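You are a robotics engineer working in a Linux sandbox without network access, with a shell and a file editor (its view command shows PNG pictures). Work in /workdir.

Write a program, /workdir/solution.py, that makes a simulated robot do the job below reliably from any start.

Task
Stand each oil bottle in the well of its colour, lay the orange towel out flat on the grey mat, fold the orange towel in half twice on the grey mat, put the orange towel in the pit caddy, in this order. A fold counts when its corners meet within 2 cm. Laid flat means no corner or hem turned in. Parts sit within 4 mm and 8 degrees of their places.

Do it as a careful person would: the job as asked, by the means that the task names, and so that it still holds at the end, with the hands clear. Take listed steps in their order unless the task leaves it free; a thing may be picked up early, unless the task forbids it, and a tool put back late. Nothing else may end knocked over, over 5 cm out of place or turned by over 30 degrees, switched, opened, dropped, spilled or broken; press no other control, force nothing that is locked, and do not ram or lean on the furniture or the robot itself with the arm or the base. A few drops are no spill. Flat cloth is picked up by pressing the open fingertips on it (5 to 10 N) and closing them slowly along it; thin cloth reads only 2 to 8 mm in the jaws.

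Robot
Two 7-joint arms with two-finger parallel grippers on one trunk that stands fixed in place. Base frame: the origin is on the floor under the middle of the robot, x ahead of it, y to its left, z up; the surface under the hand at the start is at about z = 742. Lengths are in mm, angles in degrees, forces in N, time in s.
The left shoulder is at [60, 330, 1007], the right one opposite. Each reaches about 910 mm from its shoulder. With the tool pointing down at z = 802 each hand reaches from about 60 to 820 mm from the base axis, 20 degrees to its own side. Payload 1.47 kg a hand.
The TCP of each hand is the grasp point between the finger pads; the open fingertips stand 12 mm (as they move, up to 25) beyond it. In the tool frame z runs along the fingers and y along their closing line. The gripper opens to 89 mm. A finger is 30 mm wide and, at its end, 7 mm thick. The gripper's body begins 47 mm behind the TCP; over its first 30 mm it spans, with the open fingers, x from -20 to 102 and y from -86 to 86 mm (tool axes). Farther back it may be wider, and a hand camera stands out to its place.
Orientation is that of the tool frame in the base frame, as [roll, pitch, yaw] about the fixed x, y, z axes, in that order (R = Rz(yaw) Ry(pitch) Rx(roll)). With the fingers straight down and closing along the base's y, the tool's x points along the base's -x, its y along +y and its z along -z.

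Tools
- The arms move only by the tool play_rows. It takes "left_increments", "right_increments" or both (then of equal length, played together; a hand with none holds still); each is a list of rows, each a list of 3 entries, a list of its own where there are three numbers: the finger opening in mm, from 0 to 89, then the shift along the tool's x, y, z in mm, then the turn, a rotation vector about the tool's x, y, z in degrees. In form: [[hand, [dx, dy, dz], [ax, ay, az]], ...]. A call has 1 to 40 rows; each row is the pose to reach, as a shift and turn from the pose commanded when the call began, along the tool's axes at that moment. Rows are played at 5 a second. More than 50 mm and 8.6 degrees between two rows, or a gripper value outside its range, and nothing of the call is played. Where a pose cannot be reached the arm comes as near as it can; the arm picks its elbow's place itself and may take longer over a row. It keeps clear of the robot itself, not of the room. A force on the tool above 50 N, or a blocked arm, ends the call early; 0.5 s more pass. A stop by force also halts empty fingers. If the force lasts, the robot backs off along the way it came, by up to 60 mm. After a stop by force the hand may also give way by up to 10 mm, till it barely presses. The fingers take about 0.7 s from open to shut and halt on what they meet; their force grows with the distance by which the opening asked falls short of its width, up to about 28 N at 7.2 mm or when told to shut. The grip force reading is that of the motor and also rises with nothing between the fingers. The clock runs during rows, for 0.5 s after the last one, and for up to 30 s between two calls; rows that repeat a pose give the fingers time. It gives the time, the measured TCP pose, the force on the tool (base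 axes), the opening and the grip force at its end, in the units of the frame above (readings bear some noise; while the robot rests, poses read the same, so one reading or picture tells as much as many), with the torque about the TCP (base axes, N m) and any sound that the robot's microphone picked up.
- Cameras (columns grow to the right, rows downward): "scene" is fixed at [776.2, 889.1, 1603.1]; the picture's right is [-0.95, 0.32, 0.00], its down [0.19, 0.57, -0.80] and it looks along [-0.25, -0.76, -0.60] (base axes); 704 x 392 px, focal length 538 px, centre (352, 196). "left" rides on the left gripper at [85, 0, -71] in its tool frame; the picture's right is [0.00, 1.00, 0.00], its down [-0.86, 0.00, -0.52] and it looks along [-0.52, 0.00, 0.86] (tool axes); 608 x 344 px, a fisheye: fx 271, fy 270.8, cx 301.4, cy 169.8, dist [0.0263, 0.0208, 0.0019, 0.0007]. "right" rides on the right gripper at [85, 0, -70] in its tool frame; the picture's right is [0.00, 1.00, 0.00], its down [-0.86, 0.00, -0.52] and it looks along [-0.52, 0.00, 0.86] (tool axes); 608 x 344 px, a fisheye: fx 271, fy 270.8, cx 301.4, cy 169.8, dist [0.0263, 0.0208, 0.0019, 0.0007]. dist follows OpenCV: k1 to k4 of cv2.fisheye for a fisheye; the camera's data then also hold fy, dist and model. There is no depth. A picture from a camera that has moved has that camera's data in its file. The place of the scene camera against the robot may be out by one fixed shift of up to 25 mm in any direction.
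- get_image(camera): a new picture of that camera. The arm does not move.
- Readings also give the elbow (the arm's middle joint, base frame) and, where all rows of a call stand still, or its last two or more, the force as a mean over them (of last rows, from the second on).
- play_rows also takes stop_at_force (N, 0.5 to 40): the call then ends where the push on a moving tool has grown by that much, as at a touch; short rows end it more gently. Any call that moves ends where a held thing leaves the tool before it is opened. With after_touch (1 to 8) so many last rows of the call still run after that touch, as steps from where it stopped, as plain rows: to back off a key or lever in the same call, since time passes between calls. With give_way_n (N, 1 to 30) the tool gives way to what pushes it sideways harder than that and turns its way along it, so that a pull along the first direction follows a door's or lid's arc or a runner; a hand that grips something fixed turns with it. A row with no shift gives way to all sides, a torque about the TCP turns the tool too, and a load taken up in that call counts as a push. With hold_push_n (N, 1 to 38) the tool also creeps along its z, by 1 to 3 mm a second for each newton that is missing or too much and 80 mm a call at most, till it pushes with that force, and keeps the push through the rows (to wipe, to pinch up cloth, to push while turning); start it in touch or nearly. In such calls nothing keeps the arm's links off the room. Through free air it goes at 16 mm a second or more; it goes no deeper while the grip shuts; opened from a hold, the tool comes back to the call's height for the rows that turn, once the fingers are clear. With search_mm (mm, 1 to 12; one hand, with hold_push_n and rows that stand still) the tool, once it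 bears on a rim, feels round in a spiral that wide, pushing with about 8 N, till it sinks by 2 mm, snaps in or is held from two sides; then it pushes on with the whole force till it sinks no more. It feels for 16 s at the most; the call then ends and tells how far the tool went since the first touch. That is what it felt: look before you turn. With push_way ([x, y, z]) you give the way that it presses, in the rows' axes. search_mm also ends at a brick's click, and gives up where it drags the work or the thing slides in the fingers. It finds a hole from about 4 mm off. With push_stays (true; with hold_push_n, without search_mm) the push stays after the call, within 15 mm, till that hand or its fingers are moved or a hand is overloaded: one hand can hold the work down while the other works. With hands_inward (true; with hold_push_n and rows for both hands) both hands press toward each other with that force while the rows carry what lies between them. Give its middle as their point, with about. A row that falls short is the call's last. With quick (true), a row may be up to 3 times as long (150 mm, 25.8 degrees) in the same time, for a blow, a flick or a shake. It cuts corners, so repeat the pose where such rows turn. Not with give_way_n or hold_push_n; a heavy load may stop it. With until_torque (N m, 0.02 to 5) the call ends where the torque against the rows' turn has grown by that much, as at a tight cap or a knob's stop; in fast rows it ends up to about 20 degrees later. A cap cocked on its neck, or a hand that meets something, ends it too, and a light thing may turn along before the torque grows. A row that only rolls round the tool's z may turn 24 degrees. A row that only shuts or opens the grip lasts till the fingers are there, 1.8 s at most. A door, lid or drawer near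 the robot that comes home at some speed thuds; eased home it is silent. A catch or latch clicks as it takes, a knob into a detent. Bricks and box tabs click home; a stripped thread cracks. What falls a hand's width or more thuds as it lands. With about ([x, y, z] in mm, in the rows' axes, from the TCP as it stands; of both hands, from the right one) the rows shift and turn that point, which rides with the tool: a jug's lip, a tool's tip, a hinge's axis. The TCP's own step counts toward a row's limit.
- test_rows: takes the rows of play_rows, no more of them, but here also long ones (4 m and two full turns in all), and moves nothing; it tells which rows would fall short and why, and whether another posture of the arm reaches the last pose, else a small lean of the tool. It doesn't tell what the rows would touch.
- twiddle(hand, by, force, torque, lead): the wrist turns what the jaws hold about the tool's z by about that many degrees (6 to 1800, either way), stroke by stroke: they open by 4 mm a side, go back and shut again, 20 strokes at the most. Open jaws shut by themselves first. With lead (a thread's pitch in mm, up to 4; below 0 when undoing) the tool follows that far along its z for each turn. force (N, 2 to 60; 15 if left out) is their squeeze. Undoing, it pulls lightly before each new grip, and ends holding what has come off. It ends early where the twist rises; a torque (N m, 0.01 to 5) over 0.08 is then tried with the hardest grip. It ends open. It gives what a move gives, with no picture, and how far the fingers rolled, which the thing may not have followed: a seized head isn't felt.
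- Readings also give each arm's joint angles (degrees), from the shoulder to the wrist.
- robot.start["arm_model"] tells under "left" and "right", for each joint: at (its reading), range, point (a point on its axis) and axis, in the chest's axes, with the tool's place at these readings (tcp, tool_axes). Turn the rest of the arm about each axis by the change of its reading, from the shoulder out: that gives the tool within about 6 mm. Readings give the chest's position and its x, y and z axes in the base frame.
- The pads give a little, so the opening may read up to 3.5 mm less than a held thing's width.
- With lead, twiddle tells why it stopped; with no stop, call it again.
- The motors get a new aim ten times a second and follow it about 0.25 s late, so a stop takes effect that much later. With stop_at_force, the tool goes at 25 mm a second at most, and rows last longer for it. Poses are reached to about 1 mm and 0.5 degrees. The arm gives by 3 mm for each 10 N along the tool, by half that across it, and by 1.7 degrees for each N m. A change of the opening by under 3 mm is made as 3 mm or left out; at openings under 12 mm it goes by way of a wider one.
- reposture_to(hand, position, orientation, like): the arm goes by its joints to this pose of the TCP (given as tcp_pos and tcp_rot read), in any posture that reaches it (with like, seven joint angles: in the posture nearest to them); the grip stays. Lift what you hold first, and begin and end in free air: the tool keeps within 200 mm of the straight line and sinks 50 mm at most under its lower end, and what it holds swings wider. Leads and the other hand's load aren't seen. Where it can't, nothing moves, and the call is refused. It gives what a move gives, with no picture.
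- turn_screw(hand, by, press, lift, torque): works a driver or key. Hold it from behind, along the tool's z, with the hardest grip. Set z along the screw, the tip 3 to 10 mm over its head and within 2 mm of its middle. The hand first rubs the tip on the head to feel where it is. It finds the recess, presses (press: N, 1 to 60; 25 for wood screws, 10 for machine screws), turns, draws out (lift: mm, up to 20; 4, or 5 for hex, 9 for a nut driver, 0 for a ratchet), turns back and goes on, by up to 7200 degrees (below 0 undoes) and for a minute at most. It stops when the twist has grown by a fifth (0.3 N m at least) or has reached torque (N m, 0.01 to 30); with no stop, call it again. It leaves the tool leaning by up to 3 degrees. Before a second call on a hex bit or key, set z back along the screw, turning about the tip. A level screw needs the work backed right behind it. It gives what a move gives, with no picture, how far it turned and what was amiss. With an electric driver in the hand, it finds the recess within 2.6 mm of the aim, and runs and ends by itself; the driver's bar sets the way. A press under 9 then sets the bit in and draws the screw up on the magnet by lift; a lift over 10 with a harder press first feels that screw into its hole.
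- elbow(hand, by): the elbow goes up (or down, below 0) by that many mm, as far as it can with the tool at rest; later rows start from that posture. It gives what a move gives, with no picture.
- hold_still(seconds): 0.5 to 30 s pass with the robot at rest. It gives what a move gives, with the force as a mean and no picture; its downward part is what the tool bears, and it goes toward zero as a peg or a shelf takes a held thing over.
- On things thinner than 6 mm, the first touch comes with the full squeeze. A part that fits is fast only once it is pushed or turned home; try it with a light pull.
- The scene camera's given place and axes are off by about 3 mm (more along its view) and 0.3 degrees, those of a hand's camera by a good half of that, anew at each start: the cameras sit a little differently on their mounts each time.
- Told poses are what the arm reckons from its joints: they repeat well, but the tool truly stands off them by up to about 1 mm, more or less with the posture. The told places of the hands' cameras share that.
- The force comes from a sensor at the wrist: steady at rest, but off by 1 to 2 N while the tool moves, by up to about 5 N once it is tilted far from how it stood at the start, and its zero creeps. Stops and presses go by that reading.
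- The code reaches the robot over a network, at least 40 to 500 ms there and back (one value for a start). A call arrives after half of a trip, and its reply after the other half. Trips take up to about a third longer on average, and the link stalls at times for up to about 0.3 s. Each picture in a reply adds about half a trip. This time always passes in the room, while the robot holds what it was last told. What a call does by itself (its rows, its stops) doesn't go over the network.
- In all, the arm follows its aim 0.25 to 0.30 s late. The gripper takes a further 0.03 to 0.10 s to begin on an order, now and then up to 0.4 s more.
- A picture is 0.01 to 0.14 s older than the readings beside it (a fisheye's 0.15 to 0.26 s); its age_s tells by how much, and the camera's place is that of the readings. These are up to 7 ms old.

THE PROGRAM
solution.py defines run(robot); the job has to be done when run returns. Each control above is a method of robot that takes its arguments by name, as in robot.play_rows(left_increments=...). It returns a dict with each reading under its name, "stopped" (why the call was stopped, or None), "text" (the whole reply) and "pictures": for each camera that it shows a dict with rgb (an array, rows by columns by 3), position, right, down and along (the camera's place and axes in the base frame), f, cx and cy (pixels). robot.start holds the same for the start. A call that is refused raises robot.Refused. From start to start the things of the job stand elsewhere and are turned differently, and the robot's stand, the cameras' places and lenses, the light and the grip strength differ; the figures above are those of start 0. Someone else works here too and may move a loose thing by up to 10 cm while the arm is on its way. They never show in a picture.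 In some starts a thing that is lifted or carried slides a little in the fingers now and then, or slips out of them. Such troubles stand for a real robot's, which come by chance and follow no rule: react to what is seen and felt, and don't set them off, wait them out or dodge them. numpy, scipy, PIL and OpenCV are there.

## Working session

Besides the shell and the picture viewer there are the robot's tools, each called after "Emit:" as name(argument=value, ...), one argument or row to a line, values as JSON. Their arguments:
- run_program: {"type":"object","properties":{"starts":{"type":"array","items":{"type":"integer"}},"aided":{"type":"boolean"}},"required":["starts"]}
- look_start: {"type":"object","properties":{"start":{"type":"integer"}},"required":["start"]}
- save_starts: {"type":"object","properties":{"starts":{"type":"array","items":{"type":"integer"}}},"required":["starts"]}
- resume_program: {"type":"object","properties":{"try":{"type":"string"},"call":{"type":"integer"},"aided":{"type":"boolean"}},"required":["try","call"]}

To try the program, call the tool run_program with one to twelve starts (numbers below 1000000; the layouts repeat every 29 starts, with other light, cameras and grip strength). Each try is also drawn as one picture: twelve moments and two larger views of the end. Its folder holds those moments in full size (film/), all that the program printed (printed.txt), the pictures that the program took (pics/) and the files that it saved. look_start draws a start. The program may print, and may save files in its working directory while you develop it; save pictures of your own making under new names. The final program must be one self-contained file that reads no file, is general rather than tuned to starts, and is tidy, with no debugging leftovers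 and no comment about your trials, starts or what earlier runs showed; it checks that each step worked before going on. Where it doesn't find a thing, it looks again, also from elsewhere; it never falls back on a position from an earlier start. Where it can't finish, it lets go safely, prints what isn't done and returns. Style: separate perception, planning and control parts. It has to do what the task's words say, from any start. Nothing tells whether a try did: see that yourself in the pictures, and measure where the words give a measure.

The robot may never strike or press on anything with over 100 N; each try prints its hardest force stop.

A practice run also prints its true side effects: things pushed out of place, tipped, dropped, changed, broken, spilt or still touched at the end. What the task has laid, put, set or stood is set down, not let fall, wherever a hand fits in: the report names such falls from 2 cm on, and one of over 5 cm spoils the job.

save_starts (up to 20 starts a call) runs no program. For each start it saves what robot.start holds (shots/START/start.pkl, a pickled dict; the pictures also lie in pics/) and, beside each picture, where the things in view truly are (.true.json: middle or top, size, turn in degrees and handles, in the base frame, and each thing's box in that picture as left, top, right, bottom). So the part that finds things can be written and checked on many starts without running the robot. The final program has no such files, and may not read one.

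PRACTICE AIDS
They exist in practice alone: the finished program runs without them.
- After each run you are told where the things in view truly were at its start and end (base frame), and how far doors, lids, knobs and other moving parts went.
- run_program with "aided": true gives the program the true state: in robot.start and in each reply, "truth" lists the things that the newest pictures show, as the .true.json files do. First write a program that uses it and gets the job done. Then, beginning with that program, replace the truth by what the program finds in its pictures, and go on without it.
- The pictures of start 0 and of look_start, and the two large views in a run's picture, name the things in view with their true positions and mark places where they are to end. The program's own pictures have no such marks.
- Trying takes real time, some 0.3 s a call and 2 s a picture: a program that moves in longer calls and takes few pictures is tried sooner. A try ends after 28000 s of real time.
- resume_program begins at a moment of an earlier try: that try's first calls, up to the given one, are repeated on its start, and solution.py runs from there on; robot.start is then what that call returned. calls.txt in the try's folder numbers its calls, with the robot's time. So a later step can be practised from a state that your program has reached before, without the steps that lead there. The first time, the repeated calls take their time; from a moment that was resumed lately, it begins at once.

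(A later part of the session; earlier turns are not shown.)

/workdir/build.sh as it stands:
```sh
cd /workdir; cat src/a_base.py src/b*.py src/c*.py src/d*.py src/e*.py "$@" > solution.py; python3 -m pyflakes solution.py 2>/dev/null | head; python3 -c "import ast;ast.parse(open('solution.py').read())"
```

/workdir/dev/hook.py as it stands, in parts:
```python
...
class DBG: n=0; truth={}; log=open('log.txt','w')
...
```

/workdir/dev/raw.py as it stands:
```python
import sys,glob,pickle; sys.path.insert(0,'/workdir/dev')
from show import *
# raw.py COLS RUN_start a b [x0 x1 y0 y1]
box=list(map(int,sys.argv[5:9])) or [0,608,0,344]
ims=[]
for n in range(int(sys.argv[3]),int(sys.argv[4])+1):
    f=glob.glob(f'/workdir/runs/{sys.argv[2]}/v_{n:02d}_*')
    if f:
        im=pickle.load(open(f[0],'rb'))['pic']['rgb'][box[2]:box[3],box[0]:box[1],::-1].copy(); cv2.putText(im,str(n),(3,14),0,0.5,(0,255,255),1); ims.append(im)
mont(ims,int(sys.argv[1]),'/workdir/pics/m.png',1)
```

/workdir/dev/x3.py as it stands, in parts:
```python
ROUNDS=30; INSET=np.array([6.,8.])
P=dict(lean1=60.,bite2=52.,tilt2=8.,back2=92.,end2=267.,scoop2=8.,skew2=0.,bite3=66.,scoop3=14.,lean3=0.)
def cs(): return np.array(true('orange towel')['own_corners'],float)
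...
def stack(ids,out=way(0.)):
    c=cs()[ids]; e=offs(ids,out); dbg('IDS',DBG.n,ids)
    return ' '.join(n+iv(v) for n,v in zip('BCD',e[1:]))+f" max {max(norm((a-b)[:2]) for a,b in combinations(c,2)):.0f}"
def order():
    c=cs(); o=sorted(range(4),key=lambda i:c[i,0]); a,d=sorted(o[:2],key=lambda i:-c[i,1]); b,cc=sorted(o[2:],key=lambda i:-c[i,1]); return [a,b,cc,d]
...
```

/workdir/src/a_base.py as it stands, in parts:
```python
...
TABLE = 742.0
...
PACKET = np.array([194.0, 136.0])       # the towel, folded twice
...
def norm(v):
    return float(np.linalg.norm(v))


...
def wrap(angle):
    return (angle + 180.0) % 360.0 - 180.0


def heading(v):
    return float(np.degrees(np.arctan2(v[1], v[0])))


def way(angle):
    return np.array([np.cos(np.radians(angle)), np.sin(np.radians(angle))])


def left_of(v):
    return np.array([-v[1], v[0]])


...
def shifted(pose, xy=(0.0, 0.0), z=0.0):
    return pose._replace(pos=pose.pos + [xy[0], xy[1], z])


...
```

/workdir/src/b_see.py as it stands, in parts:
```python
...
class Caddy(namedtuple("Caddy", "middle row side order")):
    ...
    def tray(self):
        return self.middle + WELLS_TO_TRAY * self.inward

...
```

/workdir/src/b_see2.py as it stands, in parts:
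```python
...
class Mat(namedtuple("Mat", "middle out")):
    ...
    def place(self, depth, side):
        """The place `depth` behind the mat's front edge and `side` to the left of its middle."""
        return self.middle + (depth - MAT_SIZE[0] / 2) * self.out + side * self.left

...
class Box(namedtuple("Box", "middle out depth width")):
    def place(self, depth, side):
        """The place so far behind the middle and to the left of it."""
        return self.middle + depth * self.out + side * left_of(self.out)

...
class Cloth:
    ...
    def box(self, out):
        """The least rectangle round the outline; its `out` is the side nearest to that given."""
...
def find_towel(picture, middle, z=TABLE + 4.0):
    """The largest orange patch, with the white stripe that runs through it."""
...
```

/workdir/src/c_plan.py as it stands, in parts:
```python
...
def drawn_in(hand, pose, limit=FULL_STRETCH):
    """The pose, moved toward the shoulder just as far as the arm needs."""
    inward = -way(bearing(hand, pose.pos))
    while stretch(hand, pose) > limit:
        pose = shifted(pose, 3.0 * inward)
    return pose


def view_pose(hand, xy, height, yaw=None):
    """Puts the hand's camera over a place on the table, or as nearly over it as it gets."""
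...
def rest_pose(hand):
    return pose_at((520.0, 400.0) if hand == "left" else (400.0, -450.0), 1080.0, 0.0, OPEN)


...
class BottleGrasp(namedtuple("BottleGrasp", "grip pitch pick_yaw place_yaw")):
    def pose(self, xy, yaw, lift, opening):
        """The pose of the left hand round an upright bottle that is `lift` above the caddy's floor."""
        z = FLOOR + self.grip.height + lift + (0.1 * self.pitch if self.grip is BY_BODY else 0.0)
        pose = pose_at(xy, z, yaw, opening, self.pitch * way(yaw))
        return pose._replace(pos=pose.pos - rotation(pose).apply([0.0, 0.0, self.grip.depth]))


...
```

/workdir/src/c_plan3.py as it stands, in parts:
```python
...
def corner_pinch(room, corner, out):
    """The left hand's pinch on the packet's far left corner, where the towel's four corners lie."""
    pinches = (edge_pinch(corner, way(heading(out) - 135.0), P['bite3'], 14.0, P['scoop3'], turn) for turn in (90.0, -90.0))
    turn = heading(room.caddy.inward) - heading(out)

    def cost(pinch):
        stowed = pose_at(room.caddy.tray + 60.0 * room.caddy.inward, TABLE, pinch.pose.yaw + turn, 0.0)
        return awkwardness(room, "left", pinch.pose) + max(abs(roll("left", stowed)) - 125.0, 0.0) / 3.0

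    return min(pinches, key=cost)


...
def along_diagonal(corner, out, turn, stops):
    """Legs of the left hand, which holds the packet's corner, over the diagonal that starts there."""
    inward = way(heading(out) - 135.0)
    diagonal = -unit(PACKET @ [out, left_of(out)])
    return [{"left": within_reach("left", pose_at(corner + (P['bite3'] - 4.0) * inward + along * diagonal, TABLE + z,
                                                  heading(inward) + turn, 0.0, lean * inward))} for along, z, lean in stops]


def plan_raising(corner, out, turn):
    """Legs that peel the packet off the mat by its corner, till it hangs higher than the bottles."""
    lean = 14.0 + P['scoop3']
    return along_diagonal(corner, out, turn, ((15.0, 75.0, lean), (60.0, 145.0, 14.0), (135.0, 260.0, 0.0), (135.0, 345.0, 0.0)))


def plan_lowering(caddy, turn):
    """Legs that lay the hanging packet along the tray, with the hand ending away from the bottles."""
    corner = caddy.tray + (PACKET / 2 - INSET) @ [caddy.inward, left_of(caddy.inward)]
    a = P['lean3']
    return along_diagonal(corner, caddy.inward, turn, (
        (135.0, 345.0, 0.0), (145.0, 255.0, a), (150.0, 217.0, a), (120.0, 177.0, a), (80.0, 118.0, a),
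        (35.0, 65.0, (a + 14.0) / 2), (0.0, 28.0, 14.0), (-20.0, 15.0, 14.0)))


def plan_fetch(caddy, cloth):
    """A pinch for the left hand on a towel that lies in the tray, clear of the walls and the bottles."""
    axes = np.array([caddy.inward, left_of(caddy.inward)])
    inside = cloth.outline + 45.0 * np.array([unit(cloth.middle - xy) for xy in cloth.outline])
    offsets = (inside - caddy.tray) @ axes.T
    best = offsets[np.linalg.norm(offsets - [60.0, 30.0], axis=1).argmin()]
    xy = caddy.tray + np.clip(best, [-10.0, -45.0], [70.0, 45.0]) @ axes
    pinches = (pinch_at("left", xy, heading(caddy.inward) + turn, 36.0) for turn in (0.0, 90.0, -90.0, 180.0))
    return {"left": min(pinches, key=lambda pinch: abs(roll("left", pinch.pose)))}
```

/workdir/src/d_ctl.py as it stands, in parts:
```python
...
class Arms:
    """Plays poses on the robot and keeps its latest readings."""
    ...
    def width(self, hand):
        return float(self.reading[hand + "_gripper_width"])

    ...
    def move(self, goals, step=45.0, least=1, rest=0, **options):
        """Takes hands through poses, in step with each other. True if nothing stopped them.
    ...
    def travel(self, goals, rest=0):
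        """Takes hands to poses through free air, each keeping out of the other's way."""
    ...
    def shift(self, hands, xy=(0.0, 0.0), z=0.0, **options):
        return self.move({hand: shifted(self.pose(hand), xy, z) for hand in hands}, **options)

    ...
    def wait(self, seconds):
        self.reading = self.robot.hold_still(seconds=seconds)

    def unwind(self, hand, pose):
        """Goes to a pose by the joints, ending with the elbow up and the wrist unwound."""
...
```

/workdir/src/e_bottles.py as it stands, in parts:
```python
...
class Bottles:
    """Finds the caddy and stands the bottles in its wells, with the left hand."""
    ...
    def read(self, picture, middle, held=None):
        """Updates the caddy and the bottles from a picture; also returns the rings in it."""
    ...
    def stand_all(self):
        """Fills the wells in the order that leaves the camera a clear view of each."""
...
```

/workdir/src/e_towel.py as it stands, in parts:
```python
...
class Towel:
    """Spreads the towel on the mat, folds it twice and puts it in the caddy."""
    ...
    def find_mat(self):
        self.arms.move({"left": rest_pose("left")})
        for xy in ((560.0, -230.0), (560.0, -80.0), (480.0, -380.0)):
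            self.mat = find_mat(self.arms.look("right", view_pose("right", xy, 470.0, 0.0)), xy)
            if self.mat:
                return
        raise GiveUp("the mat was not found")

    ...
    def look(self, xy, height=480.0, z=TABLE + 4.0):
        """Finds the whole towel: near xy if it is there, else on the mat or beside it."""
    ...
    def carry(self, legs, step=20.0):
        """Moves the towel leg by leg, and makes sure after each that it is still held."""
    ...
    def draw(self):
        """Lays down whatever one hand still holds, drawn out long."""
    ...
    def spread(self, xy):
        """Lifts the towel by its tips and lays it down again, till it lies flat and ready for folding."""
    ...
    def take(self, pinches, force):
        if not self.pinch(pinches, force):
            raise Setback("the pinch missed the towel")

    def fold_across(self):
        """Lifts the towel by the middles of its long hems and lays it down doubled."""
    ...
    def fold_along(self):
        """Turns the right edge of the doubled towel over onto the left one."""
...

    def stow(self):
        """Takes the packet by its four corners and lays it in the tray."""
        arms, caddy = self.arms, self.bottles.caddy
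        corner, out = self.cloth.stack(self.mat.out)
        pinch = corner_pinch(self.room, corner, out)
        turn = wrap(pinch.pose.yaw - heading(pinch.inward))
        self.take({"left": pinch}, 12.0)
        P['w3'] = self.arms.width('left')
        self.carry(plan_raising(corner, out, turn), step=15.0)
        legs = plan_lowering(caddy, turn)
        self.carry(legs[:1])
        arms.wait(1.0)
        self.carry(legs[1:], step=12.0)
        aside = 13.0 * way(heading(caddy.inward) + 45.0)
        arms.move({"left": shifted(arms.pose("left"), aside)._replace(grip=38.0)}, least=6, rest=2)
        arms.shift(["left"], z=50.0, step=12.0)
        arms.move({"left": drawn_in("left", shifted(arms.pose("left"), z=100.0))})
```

Emit:
resume_program(
  try="056_start1",
  call=175,
  aided=true,
)

```text
start 1: the program ran to its end; ended at 512 s after 110 calls; force stops 0; side effects: none; picture: runs/071_start1/film.png
truly, at the start (base frame, mm): pit caddy middle [631.0, 4.0, 761.0], turned -166.0 degrees; green capped oil middle [564.0, 41.0, 793.0], turned -166.0 degrees; yellow capped oil middle [673.0, 68.0, 792.0], turned -166.0 degrees; red capped oil middle [603.0, -1.0, 793.0], turned -166.0 degrees; blue capped oil middle [618.0, 55.0, 792.0], turned -166.0 degrees; purple capped oil middle [658.0, 13.0, 793.0], turned -166.0 degrees; orange towel middle [323.0, 154.0, 762.0], its own corners [[334.0, 143.0, 743.0], [412.0, 199.0, 751.0], [356.0, 238.0, 776.0], [361.0, 19.0, 743.0]], 25% lying open; grey mat top [465.0, -255.0, 741.0], turned 90.0 degrees; pit caddy top [636.0, -16.0, 745.0], turned 14.0 degrees; red tape gun middle [624.0, 302.0, 769.0], turned 10.0 degrees; brown spares carton right bottom flap middle [499.0, 465.0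, 744.0], turned to -0.0 degrees (shut 90.0, open 0.0); brown spares carton back bottom flap middle [495.0, 495.0, 751.0], turned to 0.0 degrees (shut 90.0, open 0.0); brown spares carton right wall middle [582.0, 465.0, 744.0], turned to 2.0 degrees (shut 90.0, open 0.0); brown spares carton back wall middle [582.0, 495.0, 751.0], turned to 178.0 degrees (shut 90.0, open 0.0)
truly, at the end (base frame, mm): pit caddy middle [631.0, 4.0, 761.0], turned -166.0 degrees; green capped oil middle [672.0, 132.0, 792.0], turned -157.0 degrees; yellow capped oil middle [638.0, 123.0, 792.0], turned -166.0 degrees; red capped oil middle [603.0, 115.0, 792.0], turned -174.0 degrees; blue capped oil middle [569.0, 107.0, 792.0], turned -166.0 degrees; purple capped oil middle [535.0, 98.0, 792.0], turned -166.0 degrees; orange towel middle [399.0, -154.0, 754.0], its own corners [[482.0, -116.0, 762.0], [508.0, -146.0, 744.0], [512.0, -130.0, 752.0], [488.0, -91.0, 744.0]], 29% lying open; grey mat top [465.0, -255.0, 741.0], turned 90.0 degrees; pit caddy top [636.0, -16.0, 746.0], turned 14.0 degrees; brown spares carton right bottom flap middle [499.0, 465.0, 744.0], turned to -0.0 degrees (shut 90.0, open 0.0); brown spares carton back bottom flap middle [495.0, 495.0, 751.0], turned to 0.0 degrees (shut 90.0, open 0.0); red tape gun middle [624.0, 302.0, 769.0], turned 10.0 degrees
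truly, parts that move: brown spares carton right bottom flap turns from 90 (shut) to 0 (open) degrees: -0 at the start, -0 to -0 on the way, -0 at the end; brown spares carton back bottom flap turns from 90 (shut) to 0 (open) degrees: 0 at the start, 0 to 0 on the way, 0 at the end; brown spares carton right wall turns from 90 (shut) to 0 (open) degrees: 2 at the start, 2 to 2 on the way, 2 at the end; brown spares carton back wall turns from 90 (shut) to 0 (open) degrees: 178 at the start, 178 to 178 on the way, 178 at the end; brown spares carton back top flap turns from 90 (shut) to 0 (open) degrees: 0 at the start, 0 to 0 on the way, 0 at the end; brown spares carton front bottom flap turns from 90 (shut) to 0 (open) degrees: 0 at the start, 0 to 0 on the way, 0 at the end; brown spares carton left bottom flap turns from 90 (shut) to 0 (open) degrees: 0 at the start, 0 to 0 on the way, 0 at the end; brown spares carton left wall turns from 90 (shut) to 0 (open) degrees: 2 at the start, 2 to 2 on the way, 2 at the end
10.3 [3] 196x145 B(11,2) C(6,21) D(-1,0) max 22
(180.0, 30.0, 70.0, 9.0, 12.0, -15.0, 40.0, -25.0, 70.0, 3) w 14.8 z8 [8] 192x145 B(-2,8) C(-5,27) D(-11,2) max 27
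(180.0, 30.0, 70.0, 9.0, 12.0, 0.0, 45.0, 0.0, 70.0, 3) w 15.6 z8 [13] 188x154 B(20,7) C(6,31) D(1,6) max 32
(180.0, 30.0, 70.0, 9.0, 12.0, -25.0, 28.0, -40.0, 70.0, 3) w 15.6 z8 [18] 207x150 B(4,16) C(-20,55) D(-26,30) max 59
```

```bash
cd /workdir && python3 dev/raw.py 4 071_start1 4 15 150 460 40 320; grep "^pic" runs/071_start1/log.txt
```

```text
pic 1 right [[443, -348, 745], [443, -93, 745], [454, -91, 749], [455, -348, 749]] 0.51
pic 2 right [[443, -348, 745], [443, -93, 745], [454, -91, 749], [455, -348, 749]] 0.51
pic 3 right [[444, -97, 762], [445, -97, 744], [456, -95, 749], [451, -76, 757]] 0.28
pic 4 left [[376, -100, 830], [395, -100, 788], [392, -107, 792], [392, -83, 802]] 0.21
pic 5 left [[389, -109, 816], [464, -105, 745], [415, -97, 791], [394, -90, 815]] 0.25
pic 6 left [[461, -106, 771], [472, -108, 746], [470, -100, 754], [467, -81, 755]] 0.28
pic 7 right [[461, -106, 771], [472, -108, 746], [470, -100, 754], [467, -81, 755]] 0.28
pic 8 right [[461, -106, 771], [472, -108, 746], [470, -100, 754], [467, -81, 755]] 0.28
pic 9 left [[397, -101, 843], [411, -111, 785], [411, -100, 798], [419, -84, 817]] 0.2
pic 10 left [[401, -110, 814], [454, -111, 749], [425, -107, 814], [409, -86, 814]] 0.24
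pic 11 left [[445, -107, 807], [454, -110, 747], [461, -106, 805], [456, -82, 798]] 0.26
pic 12 right [[455, -105, 800], [454, -111, 746], [474, -104, 784], [460, -80, 790]] 0.26
pic 13 right [[455, -105, 800], [454, -111, 746], [474, -104, 784], [460, -80, 790]] 0.26
pic 14 left [[369, -108, 813], [410, -119, 773], [397, -106, 790], [376, -86, 817]] 0.2
pic 15 left [[386, -112, 809], [441, -118, 767], [410, -108, 800], [389, -88, 804]] 0.23
pic 16 left [[444, -110, 807], [479, -126, 747], [465, -107, 787], [453, -83, 796]] 0.26
pic 17 right [[482, -116, 762], [508, -146, 744], [512, -130, 752], [488, -91, 744]] 0.29
pic 18 right [[482, -116, 762], [508, -146, 744], [512, -130, 752], [488, -91, 744]] 0.29
```

View /workdir/pics/m.png

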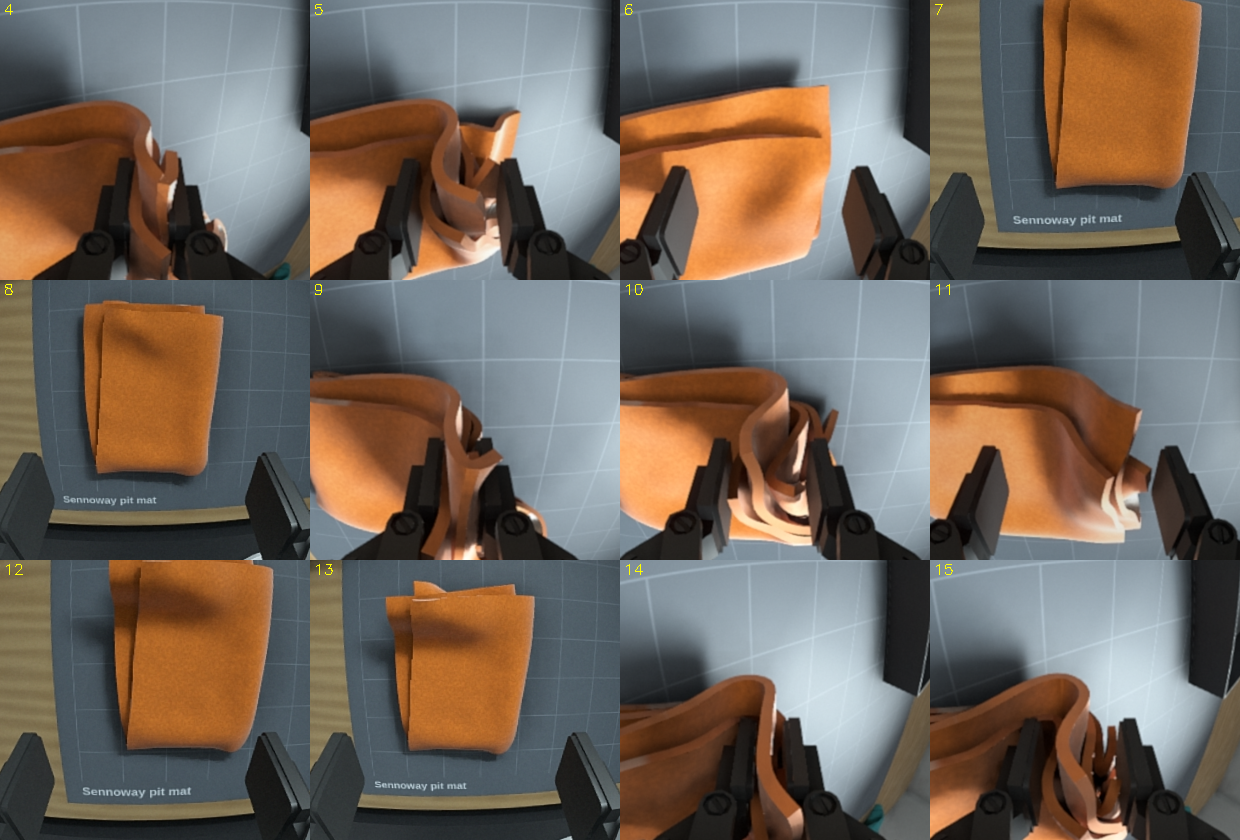

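```bash
cd /workdir && python3 - <<'E'
s=open('src/c_plan3.py').read()
s=s.replace("P['bite3'], 14.0, P['scoop3'], turn)","P['bite3'], P['tilt3'], P['scoop3'], turn)")
s=s.replace("lean = 14.0 + P['scoop3']","lean = P['tilt3'] + P['scoop3']")
old=s[s.index("def plan_lowering"):s.index("def plan_fetch")]
new='''def plan_lowering(middle, out, turn):
    """Legs that lay the hanging packet round a place, with the hand ending at its far left corner."""
    corner = middle + (PACKET / 2 - INSET) @ [out, left_of(out)]
    a, z = P['lean3'], P['z3']
    return along_diagonal(corner, out, turn, (
        (135.0, 345.0, 0.0), (145.0, 255.0, a), (150.0, 217.0, a), (120.0, 177.0, a), (80.0, 118.0, a),
        (35.0, 65.0, a), (0.0, z + 12.0, P['end3']), (-20.0, z, P['end3'])))


'''
s=s.replace(old,new)
open('src/c_plan3.py','w').write(s)
s=open('src/e_towel.py').read()
old=s[s.index("    def stow(self):"):]
new='''    def stow(self, middle, ahead):
        """Takes the packet by its four corners and lays it in the tray."""
        arms = self.arms
        corner, out = self.cloth.stack(self.mat.out)
        pinch = corner_pinch(self.room, corner, out)
        turn = wrap(pinch.pose.yaw - heading(pinch.inward))
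        self.take({"left": pinch}, 12.0)
        P['w3'] = self.arms.width('left')
        self.carry(plan_raising(corner, out, turn), step=15.0)
        legs = plan_lowering(middle, ahead, turn)
        self.carry(legs[:1])
        arms.wait(1.0)
        P['hang'](legs)
        self.carry(legs[1:], step=12.0)
        aside = 13.0 * way(heading(ahead) + 45.0)
        arms.move({"left": shifted(arms.pose("left"), aside)._replace(grip=38.0)}, least=6, rest=2)
        arms.shift(["left"], z=50.0, step=12.0)
        arms.move({"left": drawn_in("left", shifted(arms.pose("left"), z=100.0))})
'''
s=s.replace(old,new)
open('src/e_towel.py','w').write(s)
s=open('dev/x3.py').read()
s=s.replace("bite3=66.,scoop3=14.,lean3=0.)","bite3=54.,tilt3=11.,scoop3=12.,lean3=0.,end3=0.,z3=18.,hang=lambda legs:0)")
open('dev/x3.py','w').write(s)
E
cat > dev/e72.py <<'E'
import json
REC=open('rec.txt','w')
def rec(kind,**k):
    print(json.dumps(dict(kind=kind,n=DBG.n,**{a:(np.round(b,1).tolist() if isinstance(b,(np.ndarray,float,np.floating)) else b) for a,b in k.items()},P={a:b for a,b in P.items() if a!='hang'})),file=REC,flush=True)
def worst(ids): return max(norm((a-b)[:2]) for a,b in combinations(cs()[ids],2))
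def closeups(A,T,out):
    try: corner,out=T.cloth.stack(out)
    except Exception: return
    A.travel({'right':rest_pose('right')})
    A.look('left',view_pose('left',corner-25*way(heading(out)+45),165.))
def run(robot):
    rng=np.random.default_rng(int(abs(robot.start['left_tcp_pos'][0]*10+robot.start['right_tcp_pos'][1]*1000)))
    A=Arms(robot)
    A.unwind('right',rest_pose('right')); A.unwind('left',rest_pose('left'))
    B=Bottles(A); B.stand_all()
    T=Towel(A,B); T.find_mat(); xy=T.mat.place(100.,400.)
    while A.reading['time']<LIMIT:
        P.update(lean1=float(rng.choice([55,68])),bite2=float(rng.choice([46,56])))
        n0=DBG.n; T.spread(xy); ids=order(); rec('flat',ids=ids,c=cs()[ids],pics=DBG.n-n0,t=A.reading['time'])
        try:
            T.fold_across(); rec('one',ids=ids,c=cs()[ids]); T.fold_along(); rec('two',ids=ids,c=cs()[ids]); print('F%.0f'%worst(ids),end=' ')
            closeups(A,T,T.mat.out); rec('close',ids=ids,c=cs()[ids])
            home=T.cloth.box(T.mat.out).middle
            for k in range(3):
                if worst(ids)>30: break
                a=float(rng.choice([12,0,-12]))
                P.update(bite3=float(rng.choice([48,58])),tilt3=float(rng.choice([10,14])),scoop3=float(rng.choice([8,16])),lean3=a,end3=float(rng.choice([a,a,12])),z3=float(rng.choice([14,22])))
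                before=cs()[ids]; out0=T.cloth.box(T.mat.out).out
                if k<2:
                    T.stow(home-[8,5],T.mat.out); T.look(home,260.,TABLE+12); out=T.cloth.box(T.mat.out).out
                else:
                    cad=B.caddy; T.stow(cad.tray,cad.inward)
                    T.cloth=find_towel(A.look('left',view_pose('left',cad.tray,280.)),cad.tray,TABLE+14); out=T.cloth.box(cad.inward).out
                rec('stow',k=k,ids=ids,before=before,out0=np.array(heading(out0)),out=np.array(heading(out)),c=cs()[ids]); print('S%.0f'%worst(ids),end=' ')
                closeups(A,T,out); rec('close',ids=ids,c=cs()[ids])
            xy=T.cloth.middle
        except Setback as e: print('setback',e,end=' '); rec('setback'); xy=T.draw()
LIMIT=800
E
sh build.sh dev/x3.py dev/e72.py dev/hook.py; cat dev/chk_p.py | head -40
```

```text
import sys; sys.path.insert(0,'/workdir/dev')
from room import *
for s,room in ROOMS.items():
    m=room.mat; side=packet_side(room); far=FRONT+PACKET[0]
    pinch,legs=plan_turnover(m.place(far,side-128),m.out); corner=m.place(far,side+138); cp=corner_pinch(room,corner,m.out); turn=wrap(cp.pose.yaw-heading(cp.inward))
    low=plan_lowering(room.caddy,turn); up=plan_raising(corner,m.out,turn); inw=way(heading(room.caddy.inward)-135)
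    fold=[l['right'] for l in legs]+plan_release(legs[-1]['right'],30.)
    g=plan_bottle(room.caddy,room.caddy.tray-50*room.caddy.inward,room.caddy.order[4],[])
    print(s,np.int32(m.middle),'side',side,'awk %.1f %.1f %.1f'%(awkwardness(room,'right',pinch.pose),max(awkwardness(room,'right',p) for p in fold),awkwardness(room,'left',cp.pose)),'gap %.0f %.0f'%(min(gap_to_room(room.caddy,'right',p) for p in fold),min(gap_to_room(room.caddy,'left',p) for p in cp.shut(shifted(cp.pose,z=6)))),'stretch %.0f'%max(stretch('left',p) for p in cp.shut(cp.pose)),'lean',[(round(l['left'].lean@inw),round(l['left'].lean@left_of(inw))) for l in (low[3],low[-1])],'cap' if g.grip is BY_CAP else '',g.pitch)
```

```bash
cd /workdir; ls; ls src dev runs | head -150; wc -l src/* solution.py
```

```text
build.sh
dev
geo.py
last.sh
mont.py
pics
runs
shots
solution.py
src
src_bak1
src_bak2
start0
summ.py
top.py
dev:
an1.py
an2.py
an3.py
cap.py
cap2.py
chk_b.py
chk_b2.py
chk_c.py
chk_f.py
chk_g.py
chk_l.py
chk_p.py
chk_s.py
chk_t.py
chk_w.py
ctl0.py
ctl1.py
data.py
dry.py
e1.py
e10.py
e11.py
e12.py
e13.py
e14.py
e15.py
e16.py
e17.py
e2.py
e20.py
e21.py
e3.py
e30.py
e31.py
e32.py
e33.py
e34.py
e35.py
e36.py
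e4.py
e40.py
e41.py
e42.py
e43.py
e45.py
e46.py
e48.py
e5.py
e50.py
e51.py
e52.py
e53.py
e55.py
e56.py
e57.py
e58.py
e59.py
e6.py
e60.py
e61.py
e62.py
e63.py
e64.py
e65.py
e66.py
e67.py
e69.py
e7.py
e70.py
e71.py
e72.py
e8.py
e9.py
elb.py
ends.py
film.py
half.py
heaps.py
hook.py
lastn.py
lay.py
p.py
pk.py
pl.py
raw.py
room.py
rooms.py
seq.py
show.py
sq.py
sw.py
tab.py
tint.py
tips.py
vp.py
wide.py
x2.py
x3.py
x_common.py
zoom.py

runs:
003_start0
004_start20
005_start20
006_start0
006_start9
007_start0
008_start0
009_start0
010_start0
011_start0
012_start0
013_start0
014_start0
015_start0
016_start0
017_start0
018_start0
019_start0
020_start0
021_start0
022_start0
023_start0
023_start12
023_start21
023_start26
023_start7
023_start9
024_start0
024_start7
024_start9
025_start0
025_start7
025_start9
026_start1
026_start10
026_start11
026_start13
026_start14
026_start2
026_start26
026_start3
026_start4
026_start5
026_start6
026_start8
027_start1
027_start10
   130 src/a_base.py
   254 src/b_see.py
   196 src/b_see2.py
   130 src/c_plan.py
   312 src/c_plan2.py
   133 src/c_plan3.py
   113 src/d_ctl.py
   182 src/e_bottles.py
   232 src/e_towel.py
  1781 solution.py
  3463 total
```

```bash
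cd /workdir; cat src/a_base.py src/b_see.py
```

```text
"""Stands the oil bottles in their wells, spreads and folds the towel, and puts it in the caddy.

The file has five parts: geometry, perception, planning, control and the steps of the job.
Lengths are in mm, angles in degrees, forces in N; places are in the robot's base frame.
"""
from collections import namedtuple
from contextlib import suppress
from itertools import combinations, permutations, product

import cv2
import numpy as np
from scipy.spatial.transform import Rotation

# The robot
HANDS = ("left", "right")
SHOULDER = {"left": np.array([60.0, 330.0, 1007.0]), "right": np.array([60.0, -330.0, 1007.0])}
WRIST_TO_TCP = 247.0
WRIST_OFFSET = 76.0
FULL_STRETCH = 640.0            # shoulder to wrist, with the elbow not quite straight
EASY_STRETCH = 625.0
ELBOW_ROOM = 300.0              # a wrist nearer to its shoulder drives the elbow back
CAMERA_IN_TOOL = np.array([85.0, 0.0, -71.0])
CLEAR_VIEW = 21.0               # from the tool's z to the middle of what the fingers leave free
TIP = 25.0                      # how far the nearly shut fingertips stand beyond the TCP
OPEN = 89.0

# The things
TABLE = 742.0
HUES = {"red": 4.0, "yellow": 54.0, "green": 135.0, "blue": 218.0, "purple": 279.0}
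RIM = 776.5                     # height of the rings on the wells
WELL_PITCH = 35.5
WELLS_TO_TRAY = 135.0           # from the row of wells to the middle of the tray
CADDY_SIZE = (274.0, 184.0)
WELLS_TO_MIDDLE = 115.0
FLOOR = 744.5                   # floor of the tray and of the wells
BOTTLE_RADIUS = 13.0
BOTTLE_HEIGHT = 95.0
CAP_HEIGHT = 78.0               # middle of the cap over the bottle's foot
FOOT_HIDDEN = 1.3               # the foot's rounded edge looks this much farther off than it is
MAT_SIZE = np.array([494.0, 474.0])
TOWEL_LENGTH, TOWEL_WIDTH = 372.0, 257.0
CARRY = 1135.0                  # height of fingertips that carry the hanging towel
FRONT = 45.0                    # how far behind the mat's front edge the towel is laid
WIDE_HOLD = 285.0               # hands farther apart than this don't hold a short hem
DIAGONAL_HOLD = 348.0           # nor, beyond this, a long one
RIGHT_LIMIT = -260.0            # other things lie to the right of this, from the mat's middle
MARGIN = 3.0                    # the towel's outline looks this much larger than it is
PACKET = np.array([194.0, 136.0])       # the towel, folded twice
BESIDE = 9.0                    # from an edge to the finger that is set down beside it
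TRAIL_SLANT = 30.0
TRAIL_SKEW = 25.0


# ======================================================================================
# Geometry
# ======================================================================================

Pose = namedtuple("Pose", "pos yaw lean grip")
Pose.__doc__ = """A pose of a hand: the tool points down with its camera toward the heading
`yaw`; then the fingers swing out along the level vector `lean`, by its length in degrees."""


def pose_at(xy, z, yaw, grip, lean=(0.0, 0.0)):
    return Pose(np.array([xy[0], xy[1], z], float), float(yaw), np.array(lean, float), float(grip))


def norm(v):
    return float(np.linalg.norm(v))


def unit(v):
    return np.asarray(v, float) / max(norm(v), 1e-9)


def wrap(angle):
    return (angle + 180.0) % 360.0 - 180.0


def heading(v):
    return float(np.degrees(np.arctan2(v[1], v[0])))


def way(angle):
    return np.array([np.cos(np.radians(angle)), np.sin(np.radians(angle))])


def left_of(v):
    return np.array([-v[1], v[0]])


def swing(lean):
    return Rotation.from_rotvec([lean[1], -lean[0], 0.0], degrees=True)


def rotation(pose):
    return swing(pose.lean) * Rotation.from_euler("xyz", [180.0, 0.0, pose.yaw], degrees=True)


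def pose_from(position, turn, grip):
    axis = turn.apply([0.0, 0.0, 1.0])
    lean = unit(axis[:2]) * np.degrees(np.arctan2(norm(axis[:2]), -axis[2]))
    yaw = heading((swing(lean).inv() * turn).apply([1.0, 0.0, 0.0]))
    return Pose(np.array(position, float), yaw, lean, grip)


def fingertip(pose):
    return pose.pos + rotation(pose).apply([0.0, 0.0, TIP])


def by_fingertip(pose):
    """The pose that has its fingertips where the given one has its TCP."""
    return pose._replace(pos=2 * pose.pos - fingertip(pose))


def shifted(pose, xy=(0.0, 0.0), z=0.0):
    return pose._replace(pos=pose.pos + [xy[0], xy[1], z])


def project(picture, points):
    """Pixels (column, row) at which a hand camera shows points of the base frame."""
    d = np.asarray(points, float) - picture["position"]
    x, y, z = d @ picture["right"], d @ picture["down"], d @ picture["along"]
    r = np.maximum(np.hypot(x, y), 1e-9)
    angle = np.arctan2(r, z)
    k, a2 = picture["dist"], angle * angle
    scale = angle * (1 + a2 * (k[0] + a2 * (k[1] + a2 * (k[2] + a2 * k[3])))) / r
    return np.stack([picture["cx"] + picture["f"] * x * scale,
                     picture["cy"] + picture["fy"] * y * scale], -1)


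# ======================================================================================
# Perception
# ======================================================================================

def gripper_mask(picture, tool):
    """Pixels that the hand's own fingers and body may cover."""
    half = tool.grip / 2
    reach = TIP - 13.0 * (tool.grip / OPEN) ** 3
    boxes = [((-22, 24), (-70, 70), (-75, -50))]
    for side in (-1, 1):
        boxes.append(((-17, 17), (side * (half - 3), side * (half + 12)), (-25, reach + 3)))
        boxes.append(((-17, 19), (side * (half - 3), side * (half + 24)), (-50, reach - 32)))
    mask = np.zeros(picture["rgb"].shape[:2], np.uint8)
    for xs, ys, zs in boxes:
        points = [(x, y, z) for x in xs for y in np.linspace(*ys, 5) for z in zs]
        pixels = project(picture, tool.pos + rotation(tool).apply(points))
        cv2.fillConvexPoly(mask, cv2.convexHull(np.int32(np.clip(pixels, -2000, 2000))), 1)
    return mask


def sample(picture, points):
    """Colours (0 to 1) at a grid of points, and where the camera really sees them."""
    pixels = project(picture, points).astype(np.float32)
    columns, rows = pixels[..., 0], pixels[..., 1]
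    rgb = cv2.remap(picture["rgb"], columns, rows, cv2.INTER_LINEAR).astype(np.float32) / 255
    seen = cv2.remap(1 - picture["covered"], columns, rows, cv2.INTER_NEAREST) > 0
    seen &= np.hypot(columns - picture["cx"], rows - picture["cy"]) < 1.13 * picture["f"]
    return rgb, seen


class Plan:
    """A picture laid out on a level plane; rows run along x and columns along y."""

    def __init__(self, picture, middle, half, z, step):
        self.step, self.z = step, z
        half = np.broadcast_to(half, 2)
        self.origin = np.asarray(middle, float)[:2] - half
        x, y = np.meshgrid(*[o + np.arange(0, 2 * h + step / 2, step)
                             for o, h in zip(self.origin, half)], indexing="ij")
        self.xy = np.dstack([x, y])
        self.rgb, self.seen = sample(picture, np.dstack([x, y, np.full_like(x, z)]))
        self.hue, self.saturation, self.value = cv2.split(cv2.cvtColor(self.rgb, cv2.COLOR_RGB2HSV))

    def place(self, row, column):
        return self.origin + self.step * np.array([row, column], float)

    def at(self, layer, xy):
        """Values of a layer at places; 0 off the plan."""
        index = (np.asarray(xy, float).reshape(1, -1, 2) - self.origin) / self.step
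        index = index.astype(np.float32)
        values = cv2.remap(np.float32(layer), index[..., 1], index[..., 0], cv2.INTER_LINEAR)
        return values.reshape(np.shape(xy)[:-1])

    def disc(self, radius):
        size = 2 * int(round(radius / self.step)) + 1
        return cv2.getStructuringElement(cv2.MORPH_ELLIPSE, (size, size))

    def coloured(self, colour):
        least = 0.55 if colour == "yellow" else 0.38
        width = 11.0 if colour in ("red", "yellow") else 22.0
        return ((np.abs(wrap(self.hue - HUES[colour])) < width) & (self.saturation > least)
                & (self.value > 0.06) & self.seen)


def circle(radius, count=24):
    return radius * np.array([way(a) for a in np.arange(count) * 360.0 / count])


# -------------------------------------------------------------------- bottles and caddy

Ring = namedtuple("Ring", "xy colour")


def band_kernel(step, inner, outer, facing=0.0, span=180.0):
    """Averages over a ring, or over its arc within `span` of a heading."""
    size = int(np.ceil(outer / step)) + 1
    x, y = np.mgrid[-size:size + 1, -size:size + 1] * step
    r = np.hypot(x, y)
    kernel = np.clip((outer - r) / step + 0.5, 0, 1) * np.clip((r - inner) / step + 0.5, 0, 1)
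    kernel *= np.abs(wrap(np.degrees(np.arctan2(y, x)) - facing)) <= span
    return np.float32(kernel / kernel.sum())


def fit_circle(plan, layer, near, slack, high, low, facing=0.0, span=180.0):
    """The centre round which a layer is high between one pair of radii and low between another,
    and by how much."""
    fit = (cv2.filter2D(layer, -1, band_kernel(plan.step, *high, facing, span))
           - cv2.filter2D(layer, -1, band_kernel(plan.step, *low, facing, span)))
    fit[np.linalg.norm(plan.xy - near, axis=2) > slack] = -1.0
    weight = np.maximum(fit - 0.93 * fit.max(), 0)
    if not weight.any():
        return near, 0.0
    return (plan.xy * weight[..., None]).sum((0, 1)) / weight.sum(), float(fit.max())


def centre_ring(picture, xy):
    """The exact middle of a bright ring round a dark hole that lies near xy."""
    plan = Plan(picture, xy, 24.0, RIM, 0.4)
    value = np.minimum(plan.value, np.percentile(plan.at(plan.value, xy + circle(15.3)), 60))
    return fit_circle(plan, value, xy, 5.0, (14.0, 16.6), (10.0, 12.6))[0]


def miss_of_foot(picture, foot, well, colour):
    """How far a held bottle, just over its well, has to move to line up with it.

    Its foot and the ring are measured in one picture, so the camera's own errors cancel.
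    """
    facing = heading(picture["position"][:2] - well)
    plan = Plan(picture, foot, 30.0, foot[2], 0.3)
    white = plan.rgb.min(2)
    white = np.minimum(white / max(np.median(plan.at(white, foot[:2] + circle(5.0))), 0.05), 0.8)
    foot, edge = fit_circle(plan, white, foot[:2], 10.0, (11.5, 13.0), (13.0, 14.5), facing, 75.0)
    plan = Plan(picture, well, 28.0, RIM, 0.3)
    paint = np.float32(plan.saturation * plan.value * (np.abs(wrap(plan.hue - HUES[colour])) < 25))
    ring, clear = fit_circle(plan, paint, well, 6.0, (15.2, 17.0), (17.0, 18.8), facing, 70.0)
    if edge < 0.15:
        return None
    dbg('   foot',r1(foot),'ring',r1(ring-well),round(edge,2),round(clear,2))
    return (ring if clear > 0.03 else well) - foot + FOOT_HIDDEN * way(facing + 180.0)


def find_rings(picture, middle, half):
    """Empty wells. A ring that glare has bleached comes without a colour."""
    plan = Plan(picture, middle, half, RIM, 1.25)
    shade = np.log(plan.value + 0.04)
    arcs = np.sort([cv2.filter2D(shade, -1, band_kernel(plan.step, 14.0, 16.6, facing, 22.5))
                    for facing in range(0, 360, 45)], axis=0)
    contrast = arcs[:3].mean(0) - cv2.filter2D(shade, -1, band_kernel(plan.step, -1.0, 11.5))
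    contrast *= cv2.erode(np.uint8(plan.seen), plan.disc(12.0))
    peaks = (contrast > 0.6) & (contrast == cv2.dilate(contrast, plan.disc(14.0)))
    masks = {colour: plan.coloured(colour) for colour in HUES}
    rings = []
    for xy in plan.xy[peaks][np.argsort(-contrast[peaks])][:12]:
        xy = centre_ring(picture, xy)
        share = {c: plan.at(mask, xy + circle(15.3)).mean() for c, mask in masks.items()}
        colour = max(share, key=share.get)
        rings.append(Ring(xy, colour if share[colour] > 0.35 else None))
    return rings


def find_standing(picture, middle, half):
    """Places of upright bottles by colour: a coloured cap on a white shoulder."""
    plan = Plan(picture, middle, half, FLOOR + CAP_HEIGHT, 0.8)
    found = {}
    for colour in HUES:
        mask = cv2.morphologyEx(np.uint8(plan.coloured(colour)), cv2.MORPH_CLOSE, plan.disc(1.0))
        mask = cv2.morphologyEx(mask, cv2.MORPH_OPEN, plan.disc(5.5))
        count, labels, stats, _ = cv2.connectedComponentsWithStats(mask)
        palest = 0.33
        for label in range(1, count):
            if not 170 < stats[label, cv2.CC_STAT_AREA] * plan.step ** 2 < 480:
                continue
            depth = cv2.distanceTransform(np.uint8(labels == label), cv2.DIST_L2, 5)
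            depth = cv2.GaussianBlur(depth, (0, 0), 1.5)
            xy = plan.xy[depth > 0.85 * depth.max()].mean(0)
            facing = heading(picture["position"][:2] - xy)
            shoulder = [[*(xy + 12.0 * way(facing + a)), FLOOR + z]
                        for a in (-40, -20, 0, 20, 40) for z in (58.0, 63.0)]
            rgb, _ = sample(picture, np.array([shoulder]))
            tint = np.median(1 - rgb.min(2) / (rgb.max(2) + 1e-3))
            bright = np.median(rgb.max(2)) > 0.5 * plan.at(plan.value, xy + circle(5.0, 8)).mean()
            if tint < palest and bright and plan.at(plan.seen, xy + circle(11.0)).mean() > 0.8:
                palest, found[colour] = tint, xy
    return found


class Caddy(namedtuple("Caddy", "middle row side order")):
    """`middle` is the middle well, `row` the direction in which the wells follow `order`,
    and `side` says whether the tray lies to the left (1) or right (-1) of that direction."""

    @property
    def inward(self):
        return self.side * left_of(self.row)

    @property
    def tray(self):
        return self.middle + WELLS_TO_TRAY * self.inward

    def well(self, colour):
        return self.middle + (self.order.index(colour) - 2) * WELL_PITCH * self.row

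    def outline(self, margin=0.0):
        centre = self.middle + WELLS_TO_MIDDLE * self.inward
        long, short = np.array(CADDY_SIZE) / 2 + margin
        return np.array([centre + a * long * self.inward + b * short * self.row
                         for a, b in ((-1, -1), (-1, 1), (1, 1), (1, -1))])

    def distance(self, xy):
        """How far a place lies outside the caddy; below 0 inside it."""
        return -cv2.pointPolygonTest(np.float32(self.outline()), (float(xy[0]), float(xy[1])), True)


def fit_row(places, indices):
    """Middle and direction of the row of wells through places with known numbers."""
    places, along = np.array(places), (np.array(indices) - 2.0) * WELL_PITCH
    row = unit((along - along.mean()) @ (places - places.mean(0)))
    return places.mean(0) - along.mean() * row, row


def find_row(rings):
    """Five rings in a row at the wells' pitch, in their order."""
    for first, last in combinations(rings, 2):
        if abs(norm(last.xy - first.xy) - 4 * WELL_PITCH) < 7:
            wanted = np.linspace(first.xy, last.xy, 5)
            row = [min(rings, key=lambda ring: norm(ring.xy - xy)) for xy in wanted]
            if all(norm(ring.xy - xy) < 3.5 for ring, xy in zip(row, wanted)):
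                return row
    return None


def read_caddy(picture, row):
    """The caddy from its five empty wells; None if their colours can't be told."""
    named = [ring.colour for ring in row if ring.colour]
    if len(set(named)) < max(4, len(named)):
        return None
    spare = [colour for colour in HUES if colour not in named]
    order = tuple(ring.colour or spare[0] for ring in row)
    middle, direction = fit_row([ring.xy for ring in row], range(5))
    plan = Plan(picture, middle, 280.0, RIM - 10, 2.0)

    def wall_brightness(caddy):
        corners = caddy.outline(-3.0)
        walls = np.concatenate([np.linspace(corners[a], corners[b], 30)[6:]
                                for a, b in ((0, 3), (1, 2))])
        seen = plan.at(plan.seen, walls) > 0.9
        return np.median(plan.at(plan.value, walls)[seen]) if seen.sum() > 8 else 1.0

    return min((Caddy(middle, direction, side, order) for side in (1, -1)), key=wall_brightness)


def refit_caddy(caddy, rings, bottles):
    """A known caddy's new place, from its empty wells and the bottles in the others."""
    marks = [(ring.xy, ring.colour) for ring in rings] + [(xy, c) for c, xy in bottles.items()]
    named = [(xy, caddy.order.index(colour)) for xy, colour in marks if colour]
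    trials = [caddy]
    for (a, i), (b, j) in combinations(named, 2):
        if i != j and abs(norm(a - b) - abs(i - j) * WELL_PITCH) < 5:
            middle, row = fit_row([a, b], [i, j])
            trials.append(caddy._replace(middle=middle, row=row))
    best = []
    for trial in trials:
        hits = {}
        for xy, colour in marks:
            for index, name in enumerate(caddy.order):
                if colour in (name, None) and norm(xy - trial.well(name)) < 5:
                    hits.setdefault(index, xy)
        if len(hits) > len(best):
            best = hits
    if len(best) < 3:
        return None
    middle, row = fit_row(list(best.values()), list(best))
    return caddy._replace(middle=middle, row=row)
```

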